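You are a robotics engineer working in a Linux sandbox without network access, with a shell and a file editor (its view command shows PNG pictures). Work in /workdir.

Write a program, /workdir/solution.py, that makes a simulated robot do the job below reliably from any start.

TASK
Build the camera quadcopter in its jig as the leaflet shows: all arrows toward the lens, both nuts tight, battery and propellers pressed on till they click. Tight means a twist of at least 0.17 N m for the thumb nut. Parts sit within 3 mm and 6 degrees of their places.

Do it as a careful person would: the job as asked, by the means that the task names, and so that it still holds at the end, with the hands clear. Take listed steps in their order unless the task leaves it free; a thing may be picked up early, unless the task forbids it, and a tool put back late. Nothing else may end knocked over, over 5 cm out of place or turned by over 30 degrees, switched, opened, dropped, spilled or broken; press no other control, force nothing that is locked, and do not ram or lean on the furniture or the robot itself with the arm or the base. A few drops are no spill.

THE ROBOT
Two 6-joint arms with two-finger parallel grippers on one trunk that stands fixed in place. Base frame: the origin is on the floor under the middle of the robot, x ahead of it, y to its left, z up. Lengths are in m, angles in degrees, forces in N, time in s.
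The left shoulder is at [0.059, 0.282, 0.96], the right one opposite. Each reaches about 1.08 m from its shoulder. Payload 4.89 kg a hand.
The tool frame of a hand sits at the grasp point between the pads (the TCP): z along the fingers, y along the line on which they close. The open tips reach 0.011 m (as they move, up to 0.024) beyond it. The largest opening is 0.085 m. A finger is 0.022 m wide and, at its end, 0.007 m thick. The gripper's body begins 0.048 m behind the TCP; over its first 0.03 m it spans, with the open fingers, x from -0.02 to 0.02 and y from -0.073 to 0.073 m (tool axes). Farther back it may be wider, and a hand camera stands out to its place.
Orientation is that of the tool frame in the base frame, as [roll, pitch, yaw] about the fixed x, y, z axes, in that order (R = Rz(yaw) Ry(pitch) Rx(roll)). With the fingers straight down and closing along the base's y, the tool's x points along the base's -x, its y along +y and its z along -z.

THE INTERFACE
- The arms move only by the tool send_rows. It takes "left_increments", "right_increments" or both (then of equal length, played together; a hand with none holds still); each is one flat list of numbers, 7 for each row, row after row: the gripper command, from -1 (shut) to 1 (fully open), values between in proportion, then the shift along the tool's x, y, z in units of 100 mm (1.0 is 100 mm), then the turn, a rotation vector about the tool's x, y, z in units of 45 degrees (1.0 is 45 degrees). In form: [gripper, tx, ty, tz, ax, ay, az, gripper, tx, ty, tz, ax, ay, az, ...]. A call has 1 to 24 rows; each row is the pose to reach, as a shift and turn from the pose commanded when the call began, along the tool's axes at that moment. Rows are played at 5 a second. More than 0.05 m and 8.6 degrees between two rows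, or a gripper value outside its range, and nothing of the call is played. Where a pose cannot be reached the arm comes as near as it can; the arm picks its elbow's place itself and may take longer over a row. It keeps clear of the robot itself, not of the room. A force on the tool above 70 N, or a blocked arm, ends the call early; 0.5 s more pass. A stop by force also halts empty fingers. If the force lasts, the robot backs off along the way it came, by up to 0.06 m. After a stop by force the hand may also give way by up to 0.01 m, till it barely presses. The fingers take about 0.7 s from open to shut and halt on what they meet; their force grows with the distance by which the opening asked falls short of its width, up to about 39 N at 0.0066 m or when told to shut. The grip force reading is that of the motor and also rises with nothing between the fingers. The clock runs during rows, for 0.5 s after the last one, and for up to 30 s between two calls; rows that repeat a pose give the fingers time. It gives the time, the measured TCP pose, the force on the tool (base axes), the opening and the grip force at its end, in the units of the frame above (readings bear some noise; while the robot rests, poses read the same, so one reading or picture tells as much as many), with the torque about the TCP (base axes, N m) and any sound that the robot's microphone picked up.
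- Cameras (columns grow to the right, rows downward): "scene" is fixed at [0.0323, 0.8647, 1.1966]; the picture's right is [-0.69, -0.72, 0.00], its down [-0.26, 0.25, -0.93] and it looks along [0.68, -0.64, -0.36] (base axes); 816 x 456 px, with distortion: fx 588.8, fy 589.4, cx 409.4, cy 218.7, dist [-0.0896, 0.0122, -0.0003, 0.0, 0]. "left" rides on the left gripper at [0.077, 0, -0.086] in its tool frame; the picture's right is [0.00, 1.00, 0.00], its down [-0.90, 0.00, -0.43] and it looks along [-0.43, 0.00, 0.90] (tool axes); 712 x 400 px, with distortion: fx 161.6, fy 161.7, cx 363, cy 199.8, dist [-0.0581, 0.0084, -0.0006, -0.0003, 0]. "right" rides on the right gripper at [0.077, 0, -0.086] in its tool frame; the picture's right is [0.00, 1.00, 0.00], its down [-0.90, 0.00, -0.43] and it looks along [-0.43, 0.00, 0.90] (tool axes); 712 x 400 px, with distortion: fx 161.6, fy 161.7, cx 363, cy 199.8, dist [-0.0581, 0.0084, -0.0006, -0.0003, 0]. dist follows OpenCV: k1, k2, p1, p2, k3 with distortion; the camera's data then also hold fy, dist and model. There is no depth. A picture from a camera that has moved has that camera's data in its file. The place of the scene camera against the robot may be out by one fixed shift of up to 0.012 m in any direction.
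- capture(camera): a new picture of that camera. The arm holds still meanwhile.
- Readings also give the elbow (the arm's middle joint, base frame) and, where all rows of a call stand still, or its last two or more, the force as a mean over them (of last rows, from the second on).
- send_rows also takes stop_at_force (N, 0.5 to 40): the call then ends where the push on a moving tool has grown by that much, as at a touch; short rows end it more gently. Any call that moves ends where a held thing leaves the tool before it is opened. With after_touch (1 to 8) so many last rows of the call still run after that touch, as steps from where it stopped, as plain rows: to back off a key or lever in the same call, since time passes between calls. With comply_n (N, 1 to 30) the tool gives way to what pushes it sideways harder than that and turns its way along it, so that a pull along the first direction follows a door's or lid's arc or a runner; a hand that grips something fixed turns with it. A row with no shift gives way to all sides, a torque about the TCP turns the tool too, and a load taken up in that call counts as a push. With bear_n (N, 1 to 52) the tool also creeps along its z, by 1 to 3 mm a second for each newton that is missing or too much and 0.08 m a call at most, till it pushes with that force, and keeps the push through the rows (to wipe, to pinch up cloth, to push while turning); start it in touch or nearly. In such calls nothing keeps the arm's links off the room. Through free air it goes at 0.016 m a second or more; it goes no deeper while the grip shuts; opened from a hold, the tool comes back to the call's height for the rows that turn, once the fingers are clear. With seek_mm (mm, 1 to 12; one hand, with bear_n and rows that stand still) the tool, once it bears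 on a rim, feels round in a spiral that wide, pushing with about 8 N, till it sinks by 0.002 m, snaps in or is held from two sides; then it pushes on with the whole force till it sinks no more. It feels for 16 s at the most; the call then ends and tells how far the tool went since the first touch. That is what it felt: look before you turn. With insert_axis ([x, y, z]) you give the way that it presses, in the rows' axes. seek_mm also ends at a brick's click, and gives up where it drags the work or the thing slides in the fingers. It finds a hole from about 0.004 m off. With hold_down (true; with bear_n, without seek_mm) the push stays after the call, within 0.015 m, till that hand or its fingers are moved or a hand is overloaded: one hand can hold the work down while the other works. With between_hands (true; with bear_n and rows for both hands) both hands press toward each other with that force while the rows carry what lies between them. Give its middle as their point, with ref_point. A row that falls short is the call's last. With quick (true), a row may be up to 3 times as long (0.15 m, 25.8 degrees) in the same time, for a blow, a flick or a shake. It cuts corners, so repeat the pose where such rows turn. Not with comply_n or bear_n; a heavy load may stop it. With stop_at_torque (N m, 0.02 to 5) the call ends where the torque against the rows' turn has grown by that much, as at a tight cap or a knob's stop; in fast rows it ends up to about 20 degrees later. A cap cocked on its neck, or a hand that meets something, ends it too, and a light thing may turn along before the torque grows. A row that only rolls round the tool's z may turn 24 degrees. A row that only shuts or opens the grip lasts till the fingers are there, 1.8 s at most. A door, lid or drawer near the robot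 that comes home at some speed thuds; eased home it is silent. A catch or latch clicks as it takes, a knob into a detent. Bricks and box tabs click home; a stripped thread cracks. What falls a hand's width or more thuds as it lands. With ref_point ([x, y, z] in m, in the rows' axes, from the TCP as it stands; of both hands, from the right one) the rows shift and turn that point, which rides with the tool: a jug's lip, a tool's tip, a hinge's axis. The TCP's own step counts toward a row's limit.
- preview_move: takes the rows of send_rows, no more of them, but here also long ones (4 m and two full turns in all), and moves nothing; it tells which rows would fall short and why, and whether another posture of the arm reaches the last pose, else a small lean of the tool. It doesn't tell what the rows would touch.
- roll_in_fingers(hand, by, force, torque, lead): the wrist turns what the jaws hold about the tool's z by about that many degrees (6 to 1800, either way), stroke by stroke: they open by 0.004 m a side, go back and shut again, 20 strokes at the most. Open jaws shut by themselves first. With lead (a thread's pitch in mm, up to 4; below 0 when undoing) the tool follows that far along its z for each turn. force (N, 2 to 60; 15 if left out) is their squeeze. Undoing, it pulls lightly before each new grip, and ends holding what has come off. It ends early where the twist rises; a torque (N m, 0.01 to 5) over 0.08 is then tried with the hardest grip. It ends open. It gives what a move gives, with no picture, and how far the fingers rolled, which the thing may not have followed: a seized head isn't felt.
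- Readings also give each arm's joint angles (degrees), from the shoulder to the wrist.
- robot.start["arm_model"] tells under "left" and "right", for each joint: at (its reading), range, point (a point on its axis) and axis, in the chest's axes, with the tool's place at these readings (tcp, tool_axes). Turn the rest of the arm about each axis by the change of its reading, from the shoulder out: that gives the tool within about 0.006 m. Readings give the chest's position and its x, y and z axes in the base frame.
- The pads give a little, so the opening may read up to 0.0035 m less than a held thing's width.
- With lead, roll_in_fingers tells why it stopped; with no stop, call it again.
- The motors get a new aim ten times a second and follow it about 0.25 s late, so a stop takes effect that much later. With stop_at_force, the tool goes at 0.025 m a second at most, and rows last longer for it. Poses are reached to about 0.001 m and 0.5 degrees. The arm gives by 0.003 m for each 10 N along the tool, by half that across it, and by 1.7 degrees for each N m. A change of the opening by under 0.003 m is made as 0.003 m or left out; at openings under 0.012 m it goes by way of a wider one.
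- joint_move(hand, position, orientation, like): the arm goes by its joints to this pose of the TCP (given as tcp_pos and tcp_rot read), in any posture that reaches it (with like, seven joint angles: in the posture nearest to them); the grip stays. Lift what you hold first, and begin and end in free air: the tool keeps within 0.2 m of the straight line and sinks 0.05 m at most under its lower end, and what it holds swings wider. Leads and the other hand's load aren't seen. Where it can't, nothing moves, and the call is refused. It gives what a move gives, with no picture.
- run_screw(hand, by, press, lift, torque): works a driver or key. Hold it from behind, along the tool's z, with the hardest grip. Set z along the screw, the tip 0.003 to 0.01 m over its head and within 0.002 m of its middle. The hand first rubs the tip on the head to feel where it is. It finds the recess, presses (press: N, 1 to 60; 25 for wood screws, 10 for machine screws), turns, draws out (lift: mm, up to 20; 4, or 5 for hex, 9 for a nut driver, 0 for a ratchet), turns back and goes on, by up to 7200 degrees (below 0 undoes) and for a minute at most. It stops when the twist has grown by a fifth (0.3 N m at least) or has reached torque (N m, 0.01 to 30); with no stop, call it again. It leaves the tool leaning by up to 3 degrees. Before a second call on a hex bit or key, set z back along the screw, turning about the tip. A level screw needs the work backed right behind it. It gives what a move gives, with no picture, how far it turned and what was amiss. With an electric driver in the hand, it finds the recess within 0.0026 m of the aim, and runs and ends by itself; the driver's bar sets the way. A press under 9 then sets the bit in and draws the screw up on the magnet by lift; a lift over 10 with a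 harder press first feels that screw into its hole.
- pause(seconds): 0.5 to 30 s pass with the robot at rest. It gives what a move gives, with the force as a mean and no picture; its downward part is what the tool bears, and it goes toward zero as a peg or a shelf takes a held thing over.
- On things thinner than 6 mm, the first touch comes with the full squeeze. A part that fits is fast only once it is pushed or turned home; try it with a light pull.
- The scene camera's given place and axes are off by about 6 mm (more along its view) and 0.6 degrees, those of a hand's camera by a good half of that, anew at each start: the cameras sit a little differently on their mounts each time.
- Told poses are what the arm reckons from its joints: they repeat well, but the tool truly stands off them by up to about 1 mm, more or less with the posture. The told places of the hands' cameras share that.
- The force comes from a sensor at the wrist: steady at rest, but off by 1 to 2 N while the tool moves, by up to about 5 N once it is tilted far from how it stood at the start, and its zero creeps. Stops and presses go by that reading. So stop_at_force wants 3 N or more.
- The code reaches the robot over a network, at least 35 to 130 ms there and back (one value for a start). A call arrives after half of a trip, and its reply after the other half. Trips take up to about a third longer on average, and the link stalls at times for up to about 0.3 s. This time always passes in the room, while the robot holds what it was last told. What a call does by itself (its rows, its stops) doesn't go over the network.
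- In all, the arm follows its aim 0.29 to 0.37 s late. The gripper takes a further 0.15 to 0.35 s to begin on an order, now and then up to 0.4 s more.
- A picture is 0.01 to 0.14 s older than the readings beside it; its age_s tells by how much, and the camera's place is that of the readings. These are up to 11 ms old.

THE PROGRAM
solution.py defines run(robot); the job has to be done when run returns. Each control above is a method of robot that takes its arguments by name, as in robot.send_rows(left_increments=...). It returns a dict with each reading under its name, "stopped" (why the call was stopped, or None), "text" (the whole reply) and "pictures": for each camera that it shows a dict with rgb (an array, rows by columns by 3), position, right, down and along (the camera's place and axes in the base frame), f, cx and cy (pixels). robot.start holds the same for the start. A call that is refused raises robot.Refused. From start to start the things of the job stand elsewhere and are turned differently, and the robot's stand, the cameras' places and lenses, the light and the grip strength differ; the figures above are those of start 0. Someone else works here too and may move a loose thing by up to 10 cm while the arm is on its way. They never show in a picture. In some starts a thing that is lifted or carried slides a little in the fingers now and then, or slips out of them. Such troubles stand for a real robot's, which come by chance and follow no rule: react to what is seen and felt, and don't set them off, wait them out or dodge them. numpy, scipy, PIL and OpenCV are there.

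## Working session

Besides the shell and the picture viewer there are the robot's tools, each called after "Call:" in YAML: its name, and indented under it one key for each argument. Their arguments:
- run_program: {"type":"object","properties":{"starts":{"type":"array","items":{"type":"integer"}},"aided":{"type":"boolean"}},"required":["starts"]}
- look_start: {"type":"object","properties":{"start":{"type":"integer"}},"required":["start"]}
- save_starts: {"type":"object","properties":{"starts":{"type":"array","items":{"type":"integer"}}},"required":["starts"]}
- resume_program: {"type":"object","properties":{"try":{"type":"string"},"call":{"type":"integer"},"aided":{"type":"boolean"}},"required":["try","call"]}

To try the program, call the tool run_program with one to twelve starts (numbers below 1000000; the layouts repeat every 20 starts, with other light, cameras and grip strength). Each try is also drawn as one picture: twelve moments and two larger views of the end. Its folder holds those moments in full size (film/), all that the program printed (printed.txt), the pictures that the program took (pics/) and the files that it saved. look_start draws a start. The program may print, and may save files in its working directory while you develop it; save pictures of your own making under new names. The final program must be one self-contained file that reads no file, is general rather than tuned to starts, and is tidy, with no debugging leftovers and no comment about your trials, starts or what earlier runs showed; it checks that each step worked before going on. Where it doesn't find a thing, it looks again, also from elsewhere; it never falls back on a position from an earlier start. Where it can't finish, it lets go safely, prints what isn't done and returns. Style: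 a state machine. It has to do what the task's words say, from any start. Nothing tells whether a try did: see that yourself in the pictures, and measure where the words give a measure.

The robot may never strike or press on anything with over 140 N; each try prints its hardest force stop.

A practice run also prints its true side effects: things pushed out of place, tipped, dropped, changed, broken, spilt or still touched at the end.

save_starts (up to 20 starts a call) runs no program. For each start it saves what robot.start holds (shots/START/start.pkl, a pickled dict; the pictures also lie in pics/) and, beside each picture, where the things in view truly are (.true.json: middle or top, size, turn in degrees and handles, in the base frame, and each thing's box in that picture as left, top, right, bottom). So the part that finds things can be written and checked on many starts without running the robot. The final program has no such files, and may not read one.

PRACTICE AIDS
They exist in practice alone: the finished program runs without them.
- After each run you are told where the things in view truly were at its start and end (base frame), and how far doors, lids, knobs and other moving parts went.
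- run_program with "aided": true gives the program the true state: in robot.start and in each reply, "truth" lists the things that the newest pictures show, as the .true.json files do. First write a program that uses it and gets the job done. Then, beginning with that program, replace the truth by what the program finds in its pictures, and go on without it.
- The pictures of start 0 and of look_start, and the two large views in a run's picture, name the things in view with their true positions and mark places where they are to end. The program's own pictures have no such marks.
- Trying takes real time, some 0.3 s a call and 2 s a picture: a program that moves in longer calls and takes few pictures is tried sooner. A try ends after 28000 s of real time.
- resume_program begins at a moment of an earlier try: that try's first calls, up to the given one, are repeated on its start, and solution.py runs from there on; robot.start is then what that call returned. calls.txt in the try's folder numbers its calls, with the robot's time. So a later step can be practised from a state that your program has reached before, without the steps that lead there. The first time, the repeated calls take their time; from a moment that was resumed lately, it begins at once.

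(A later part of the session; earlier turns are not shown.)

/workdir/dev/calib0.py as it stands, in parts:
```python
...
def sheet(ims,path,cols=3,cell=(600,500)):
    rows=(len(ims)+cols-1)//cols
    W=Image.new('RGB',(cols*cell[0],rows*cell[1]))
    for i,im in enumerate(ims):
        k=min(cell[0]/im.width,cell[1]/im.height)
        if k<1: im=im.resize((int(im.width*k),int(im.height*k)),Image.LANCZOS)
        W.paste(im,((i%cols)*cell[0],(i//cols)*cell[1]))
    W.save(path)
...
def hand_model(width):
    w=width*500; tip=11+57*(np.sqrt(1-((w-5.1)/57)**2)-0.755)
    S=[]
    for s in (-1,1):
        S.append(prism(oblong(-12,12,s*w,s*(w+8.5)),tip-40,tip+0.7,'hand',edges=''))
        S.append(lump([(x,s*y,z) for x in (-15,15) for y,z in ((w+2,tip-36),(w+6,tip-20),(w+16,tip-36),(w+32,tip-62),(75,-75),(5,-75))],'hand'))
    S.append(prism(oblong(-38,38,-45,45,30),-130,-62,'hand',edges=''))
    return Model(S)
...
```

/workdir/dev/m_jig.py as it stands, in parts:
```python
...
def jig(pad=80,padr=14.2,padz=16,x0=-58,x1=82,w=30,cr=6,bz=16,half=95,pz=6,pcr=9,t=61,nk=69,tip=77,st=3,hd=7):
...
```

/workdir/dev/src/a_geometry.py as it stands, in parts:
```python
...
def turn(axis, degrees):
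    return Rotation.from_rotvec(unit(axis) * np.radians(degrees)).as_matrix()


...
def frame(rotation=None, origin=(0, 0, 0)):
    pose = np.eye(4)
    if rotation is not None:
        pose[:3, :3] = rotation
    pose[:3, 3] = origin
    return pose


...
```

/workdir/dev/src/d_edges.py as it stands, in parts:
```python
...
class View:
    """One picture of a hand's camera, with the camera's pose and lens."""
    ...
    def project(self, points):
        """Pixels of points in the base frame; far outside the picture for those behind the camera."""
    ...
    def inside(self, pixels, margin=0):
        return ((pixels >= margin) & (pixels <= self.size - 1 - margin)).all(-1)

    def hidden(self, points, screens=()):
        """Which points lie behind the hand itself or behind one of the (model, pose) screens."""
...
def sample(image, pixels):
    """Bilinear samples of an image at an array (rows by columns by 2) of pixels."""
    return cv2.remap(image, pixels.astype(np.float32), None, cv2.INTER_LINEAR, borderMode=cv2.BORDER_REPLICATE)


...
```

```bash
cd /workdir; head -52 runs/004_start0/printed.txt | cut -c1-170
```

```text
big t 2.3 err [-0.1 -0.3 -0.4] [-0.1  0.1  0. ] F [-0.1, -0.3, 0.1] w 0.0853 0.1
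   cam [ 76.8  -0.7 -85.8] [-25.46   0.03  90.03]
pause t 3.7 err [-0.2 -0.3 -0.2] [ 0.  -0.1 -0. ] F [0.2, 0.4, 0.5] w 0.0853 0.1
pause t 4.9 err [-0.2 -0.3 -0.2] [ 0.  -0.1 -0. ] F [0.1, 0.5, 0.4] w 0.0853 0.1
pause t 6.0 err [-0.2 -0.3 -0.2] [ 0.  -0.1 -0. ] F [-0.1, 0.4, 0.5] w 0.0853 0.1
   cam [ 76.9  -0.8 -85.9] [-25.52   0.05  90.03]
(0.2, 0, 0) t 7.2 err [-0.4 -0.3 -0.2] [ 0.  -0.1 -0. ] F [0.2, 0.4, 0.5] w 0.0853 0.0
(0.2, 0, 0) t 8.2 err [-0.6 -0.3 -0.2] [ 0.  -0.1 -0. ] F [0.2, 0.5, 0.4] w 0.0853 0.2
(0.5, 0, 0) t 9.2 err [-0.3  0.4 -0.4] [ 0.  -0.1 -0. ] F [-0.3, 0.5, 0.9] w 0.0853 0.1
(-0.3, 0, 0) t 10.2 err [ 0.   0.4 -0.3] [ 0.  -0.1 -0. ] F [0.0, 0.6, 0.9] w 0.0853 0.1
(-0.3, 0, 0) t 11.2 err [ 0.3  0.4 -0.3] [ 0.  -0.1 -0. ] F [-0.3, 0.5, 0.8] w 0.0853 0.1
(-1, 0, 0) t 12.2 err [-0.2  0.4 -0.1] [ 0.  -0.1 -0. ] F [-0.4, 0.4, 0.6] w 0.0853 0.1
(0, 0.3, 0) t 13.2 err [-0.2 -0.  -0.2] [ 0.  -0.1 -0. ] F [-0.6, 0.5, 0.6] w 0.0853 0.0
(0, 0.3, 0) t 14.3 err [-0.2 -0.3 -0.2] [ 0.  -0.1 -0. ] F [-0.6, 0.7, 0.5] w 0.0853 0.0
(0, -0.3, 0) t 15.2 err [-0.2 -0.  -0.2] [ 0.  -0.1 -0. ] F [-0.5, 0.5, 0.2] w 0.0853 0.0
(0, -0.3, 0) t 16.2 err [-0.2  0.3 -0.2] [ 0.  -0.1 -0. ] F [-0.3, 0.2, 0.3] w 0.0853 0.0
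(0, -1, 0) t 17.2 err [-0.2 -0.3  0. ] [ 0.  -0.1 -0. ] F [0.3, 0.7, 0.5] w 0.0853 0.1
(0, 0, -0.3) t 18.2 err [-0.3 -0.2  0.2] [ 0.  -0.1 -0. ] F [0.2, 0.7, 0.5] w 0.0853 0.0
(0, 0, -3) t 19.2 err [ 0.  -0.1 -0.1] [ 0. -0. -0.] F [-0.2, 0.4, 0.6] w 0.0853 0.0
(0, 0, -10) t 20.2 err [ 0.  -0.3 -0.2] [ 0.  -0.1 -0. ] F [0.3, 0.9, 0.2] w 0.0853 0.1
(0, 0, -10) t 21.2 err [-0.2 -0.3 -0.2] [ 0.  -0.1 -0. ] F [-0.2, 0.0, 0.4] w 0.0853 0.0
(0, 0, 10) t 22.2 err [-0.3 -0.1 -0.6] [ 0.  -0.1 -0. ] F [-0.1, 0.4, 0.1] w 0.0853 0.1
(0, 0, 10) t 23.2 err [-0.1 -0.2  0. ] [ 0.  -0.1 -0. ] F [0.0, 0.5, 0.5] w 0.0853 0.1
(5, 5, 0) t 24.2 err [-0.2  0.1  0.1] [ 0. -0. -0.] F [0.0, 0.1, 0.4] w 0.0853 0.1
(-5, -5, 0) t 25.2 err [-0.2  0.2 -0.2] [ 0.  -0.1 -0. ] F [0.3, 0.4, 0.7] w 0.0853 0.0
   cam [ 77.1  -0.4 -86.1] [-25.56   0.06  90.04]
rot t 27.1 err [-0.3  0.2  0. ] [ 0.06 -0.08  0.  ] F [0.3, 0.4, 0.3] w 0.0853 0.1
pause t 28.2 err [-0.3  0.2  0. ] [ 0.06 -0.08 -0.1 ] F [0.2, 0.6, 0.2] w 0.0853 0.1
   cam [ 77.    -0.14 -86.  ] [-25.56   0.05  90.17]
rot0.2 t 29.4 err [-0.3  0.2  0.1] [ 0.06 -0.08  0.2 ] F [0.4, 0.5, 0.2] w 0.0853 0.1
rot0.2 t 30.4 err [-0.3  0.2  0. ] [ 0.06 -0.08  0.  ] F [0.3, 0.4, 0.3] w 0.0853 0.0
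rot-0.2 t 31.4 err [-0.3  0.2  0. ] [ 0.06 -0.08  0.2 ] F [0.6, 0.3, 0.0] w 0.0853 0.0
rot-0.2 t 32.4 err [-0.3  0.2  0. ] [ 0.06 -0.08 -0.1 ] F [0.3, 0.6, 0.5] w 0.0853 0.0
rot1 t 33.4 err [-0.3  0.2  0. ] [ 0.07 -0.08 -0.1 ] F [-0.5, 0.8, 0.1] w 0.0853 0.2
g0.6 t 36.8 err [-0.4  0.  -0.3] [-0.2  0.2  0.1] F [-0.2, 0.1, 0.3] w 0.0684 0.0
g0.3 t 38.3 err [-0.4  0.  -0.3] [-0.2  0.2  0.1] F [-0.3, 0.2, 0.5] w 0.0551 0.1
g0 t 39.9 err [-0.4 -0.1 -0.3] [-0.2  0.1  0.1] F [-0.3, 0.4, 0.3] w 0.0424 0.0
g-0.3 t 41.4 err [-0.4 -0.1 -0.3] [-0.2  0.2  0.1] F [-0.3, 0.1, 0.4] w 0.0304 0.1
g-0.6 t 43.2 err [-0.4 -0.1 -0.3] [-0.2  0.2  0.1] F [-0.2, 0.2, 0.4] w 0.0172 0.1
g-0.8 t 44.8 err [-0.4 -0.1 -0.3] [-0.2  0.2  0.1] F [-0.4, 0.1, 0.5] w 0.0088 0.2
g-1 t 46.3 err [-0.4 -0.1 -0.3] [-0.2  0.2  0.1] F [-0.1, 0.1, 0.5] w 0.0 31.8
left go [0.86 0.56 0.76] -> [0.8603, 0.5602, 0.7643] [179.9, 0.0, -179.9] stopped in row 1 (left hand): the force on the tool changed by as much as was asked; the command
time: 49.8
left_tcp_pos: [0.8603, 0.5602, 0.7643]
left_tcp_rot: [179.9, 0.0, -179.9]
left_contact_force: [-0.3, 0.6, 0.9]
left_moment: [-0.11, -0.04, 0.0]
left_width: 0.0
left_gripper_force: 31.5
left_joint angles: [-19.4, 56.9, 0.0, 61.3, 118.3, 90.1, -19.3]
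left_elbow: [0.3979, 0.5319, 1.1921]
right_tcp_pos: [0.5224, -0.2029, 1.0853]
```

```bash
cd /workdir
cat > dev/jigs.py <<'EOF'
from m_jig import *
par=dict(pad=77.78,padr=14,padz=18,bz=18.2,x0=-56,x1=79.5,w=29.3,half=100,pz=6,t=58.2,nk=65.6,tip=74,st=2.55,hd=7.1,cr=5,pcr=12.4)
M=jig(**par)
ims=[];J={}
for s in range(20):
    d=pickle.load(open(f'/workdir/shots/{s}/start.pkl','rb'))
    V=[View(d['pictures'][h],np.eye(4)) for h in ('left','right')]
    for v,h in zip(V,('left','right')): v.screens=[(hand_model(.085),frame(Rotation.from_euler('xyz',d[h+'_tcp_rot'],degrees=True).as_matrix(),d[h+'_tcp_pos']))]
    xs=np.arange(.3,1.3,.0025);ys=np.arange(.9,-.8,-.0025)
    G=np.stack([*np.meshgrid(xs,ys,indexing='ij'),np.full((len(xs),len(ys)),.756)],-1)[::-1]
    acc=0;ws=0
    for v in V:
        px=v.project(G); w=(v.inside(px)&~v.hidden(G.reshape(-1,3)).reshape(G.shape[:2]))/np.linalg.norm(G-v.eye,axis=-1)**8
        acc=acc+sample(v.rgb,px)*w[...,None];ws=ws+w
    O=(acc/np.maximum(ws,1e-9)[...,None]).astype('f4'); g=O.mean(-1)
    best=(-1,)
    for yaw in range(-30,31,2):
        u=np.arange(-44,45)*2.5; P=np.stack(np.meshgrid(-u,-u,indexing='ij'),-1)@turn(Z,180+yaw)[:2,:2]
        t=np.full(P.shape[:2],.5,'f4'); t[(P[...,0]>-56)&(P[...,0]<80)&(abs(P[...,1])<29)]=.15; t[np.hypot(abs(P[...,0])-77.8,abs(P[...,1])-77.8)<14]=1
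        r=cv2.matchTemplate(g,t,cv2.TM_CCOEFF_NORMED); i=np.unravel_index(r.argmax(),r.shape)
        if r.max()>best[0]: best=(r.max(),yaw,G[i[0]+44,i[1]+44])
    print(s,best, 'L %.3f R %.3f'%(np.hypot(best[2][0]-.06,best[2][1]-.42),np.hypot(best[2][0]-.06,best[2][1]+.42)))
    J[s]=(best[2][0],best[2][1],best[1]); ims.append(Image.fromarray(O.astype('u1')))
pickle.dump(J,open('jigs.pkl','wb'))
sheet(ims,'/tmp/a.png',4,(476,280))
EOF
cd dev; python3 jigs.py
```

```text
0 (np.float32(0.59967154), -4, array([ 0.86 , -0.105,  0.756])) L 0.957 R 0.860
1 (np.float32(0.7825019), 0, array([0.73 , 0.05 , 0.756])) L 0.765 R 0.818
2 (np.float32(0.79994655), 0, array([ 0.63 , -0.052,  0.756])) L 0.740 R 0.678
3 (np.float32(0.8341268), 0, array([0.628, 0.105, 0.756])) L 0.649 R 0.773
4 (np.float32(0.7410292), 0, array([0.78 , 0.1  , 0.756])) L 0.788 R 0.888
5 (np.float32(0.7743681), 0, array([0.775, 0.103, 0.756])) L 0.782 R 0.886
6 (np.float32(0.7410498), 0, array([ 0.73 , -0.005,  0.756])) L 0.793 R 0.788
7 (np.float32(0.56888074), -2, array([0.733, 0.62 , 0.756])) L 0.702 R 1.238
8 (np.float32(0.79449433), 0, array([0.673, 0.1  , 0.756])) L 0.691 R 0.803
9 (np.float32(0.8586125), 0, array([ 0.628, -0.05 ,  0.756])) L 0.737 R 0.677
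10 (np.float32(0.8350602), 0, array([0.68 , 0.098, 0.756])) L 0.699 R 0.808
11 (np.float32(0.61678886), -2, array([1.13 , 0.533, 0.756])) L 1.076 R 1.433
12 (np.float32(0.5936673), 0, array([ 1.02 , -0.57 ,  0.756])) L 1.379 R 0.972
13 (np.float32(0.786741), 0, array([ 0.728, -0.052,  0.756])) L 0.818 R 0.762
14 (np.float32(0.71858555), 0, array([ 0.778, -0.002,  0.756])) L 0.833 R 0.830
15 (np.float32(0.79279673), 0, array([0.628, 0.05 , 0.756])) L 0.677 R 0.737
16 (np.float32(0.708852), 0, array([ 0.728, -0.002,  0.756])) L 0.790 R 0.787
17 (np.float32(0.80785173), 0, array([0.63 , 0.093, 0.756])) L 0.657 R 0.767
18 (np.float32(0.65349984), -26, array([ 0.88 , -0.23 ,  0.756])) L 1.046 R 0.842
19 (np.float32(0.74272364), 0, array([0.825, 0.098, 0.756])) L 0.830 R 0.924
```

View /tmp/a.png

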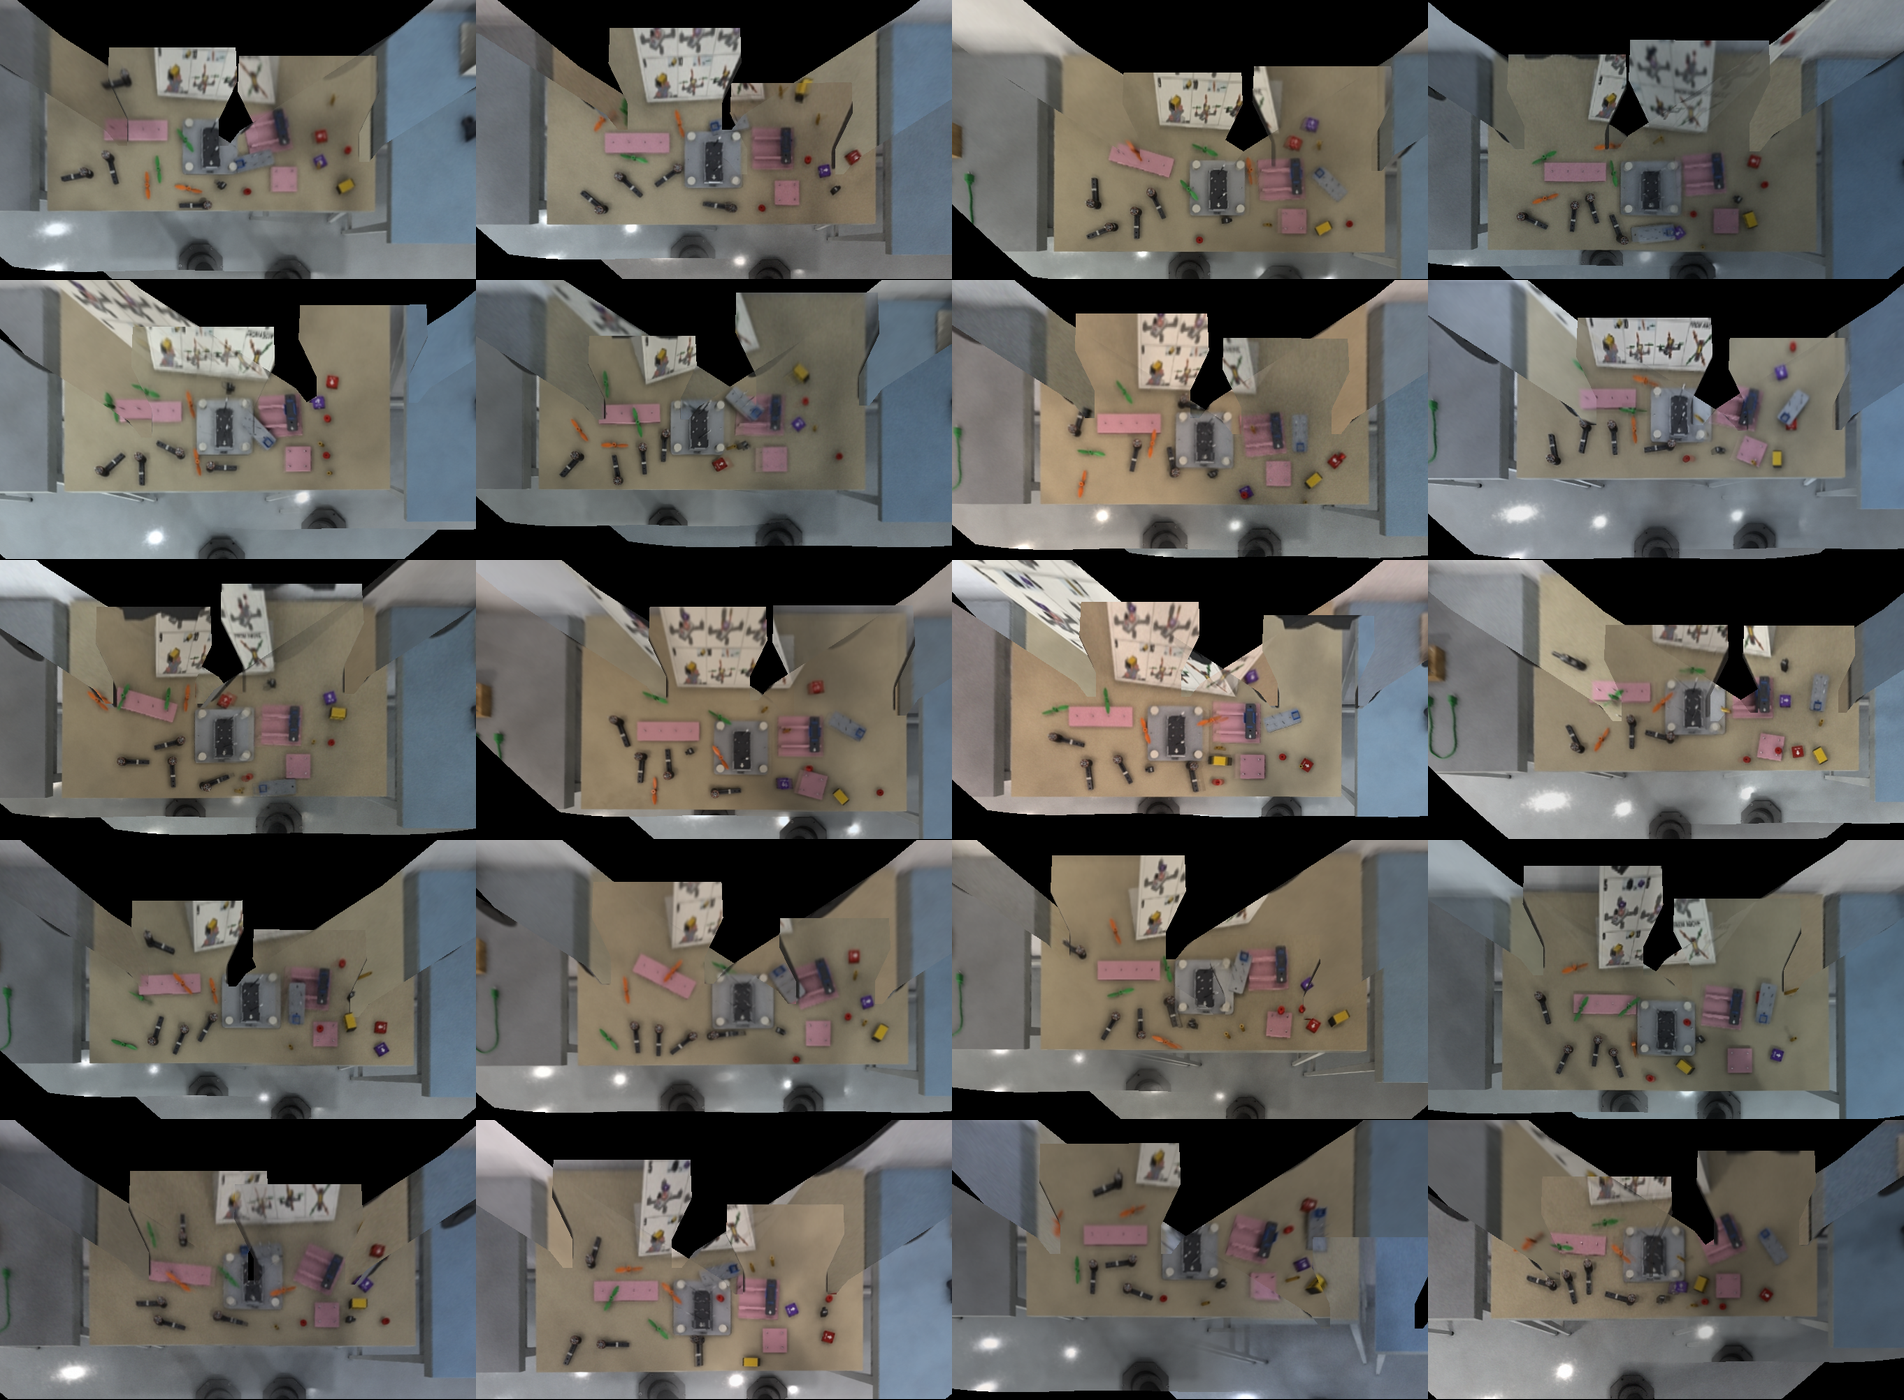

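```bash
cd /workdir; ls; ls dev dev/src runs; cat dev/xarm.py
```

```text
dev
pics
runs
shots
solution.py
start0
dev:
calib0.py
jigs.pkl
jigs.py
m_jig.py
m_jig2.py
m_jig3.py
m_parts.py
m_pins.py
mounts003.pkl
ortho.py
src
util.py
xarm.py

dev/src:
a_geometry.py
b_solids.py
d_edges.py

runs:
002_start0
003_start0
004_start0
import numpy as np, time, pickle
from scipy.spatial.transform import Rotation as Rot
def rpy(R): return Rot.from_matrix(R).as_euler('xyz',degrees=True)
def mat(a): return Rot.from_euler('xyz',a,degrees=True).as_matrix()
DOWN=np.diag([-1.,1,-1])
def Rz(a): return Rot.from_euler('z',a,degrees=True).as_matrix()
def Ry(a): return Rot.from_euler('y',a,degrees=True).as_matrix()
def Rx(a): return Rot.from_euler('x',a,degrees=True).as_matrix()
CAM=np.array([0.077,0,-0.086])
LOG=[]
class Arm:
    def __init__(s,robot,side):
        s.r=robot;s.side=side;s.g=1.0;s.o=robot.start
        s.p=np.array(robot.start[side+'_tcp_pos']);s.R=mat(robot.start[side+'_tcp_rot'])
    def go(s,p,R=None,g=None,hold=1,step=0.04,**kw):
        if g is not None: s.g=g
        if R is None: R=s.R
        p=np.array(p,float)
        rv=Rot.from_matrix(s.R.T@R).as_rotvec(); d=s.R.T@(p-s.p)
        n=int(max(1,np.ceil(np.linalg.norm(d)/step),np.ceil(np.degrees(np.linalg.norm(rv))/8.3)))
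        assert n+hold<=24
        rows=[]
        for i in list(range(1,n+1))+[n]*hold:
            rows+=[s.g,*(d*i/n*10),*(np.degrees(rv)*i/n/45)]
        o=s.r.send_rows(**{s.side+'_increments':[float(x) for x in rows]},**kw)
        s.p=p;s.R=R;s.o=o
        e=np.linalg.norm(np.array(o[s.side+'_tcp_pos'])-p)
        if o['stopped'] or e>0.003:
            print(s.side,'go',np.round(p,4),'->',o[s.side+'_tcp_pos'],o[s.side+'_tcp_rot'],o['stopped'],o['time'])
            s.p=np.array(o[s.side+'_tcp_pos']);s.R=mat(o[s.side+'_tcp_rot'])
        return o
    def cap(s,tag):
        o=s.r.capture(camera=s.side)
        c=dict(o['pictures'][s.side]); c.update(tag=tag,side=s.side,tp=np.array(s.o[s.side+'_tcp_pos']),tR=mat(s.o[s.side+'_tcp_rot']),cp=s.p.copy(),cR=s.R.copy(),q=s.o[s.side+'_joint angles'],width=s.o[s.side+'_width'],truth=o.get('truth'))
        LOG.append(c); return c
def save(): pickle.dump(LOG,open('log.pkl','wb'))
```

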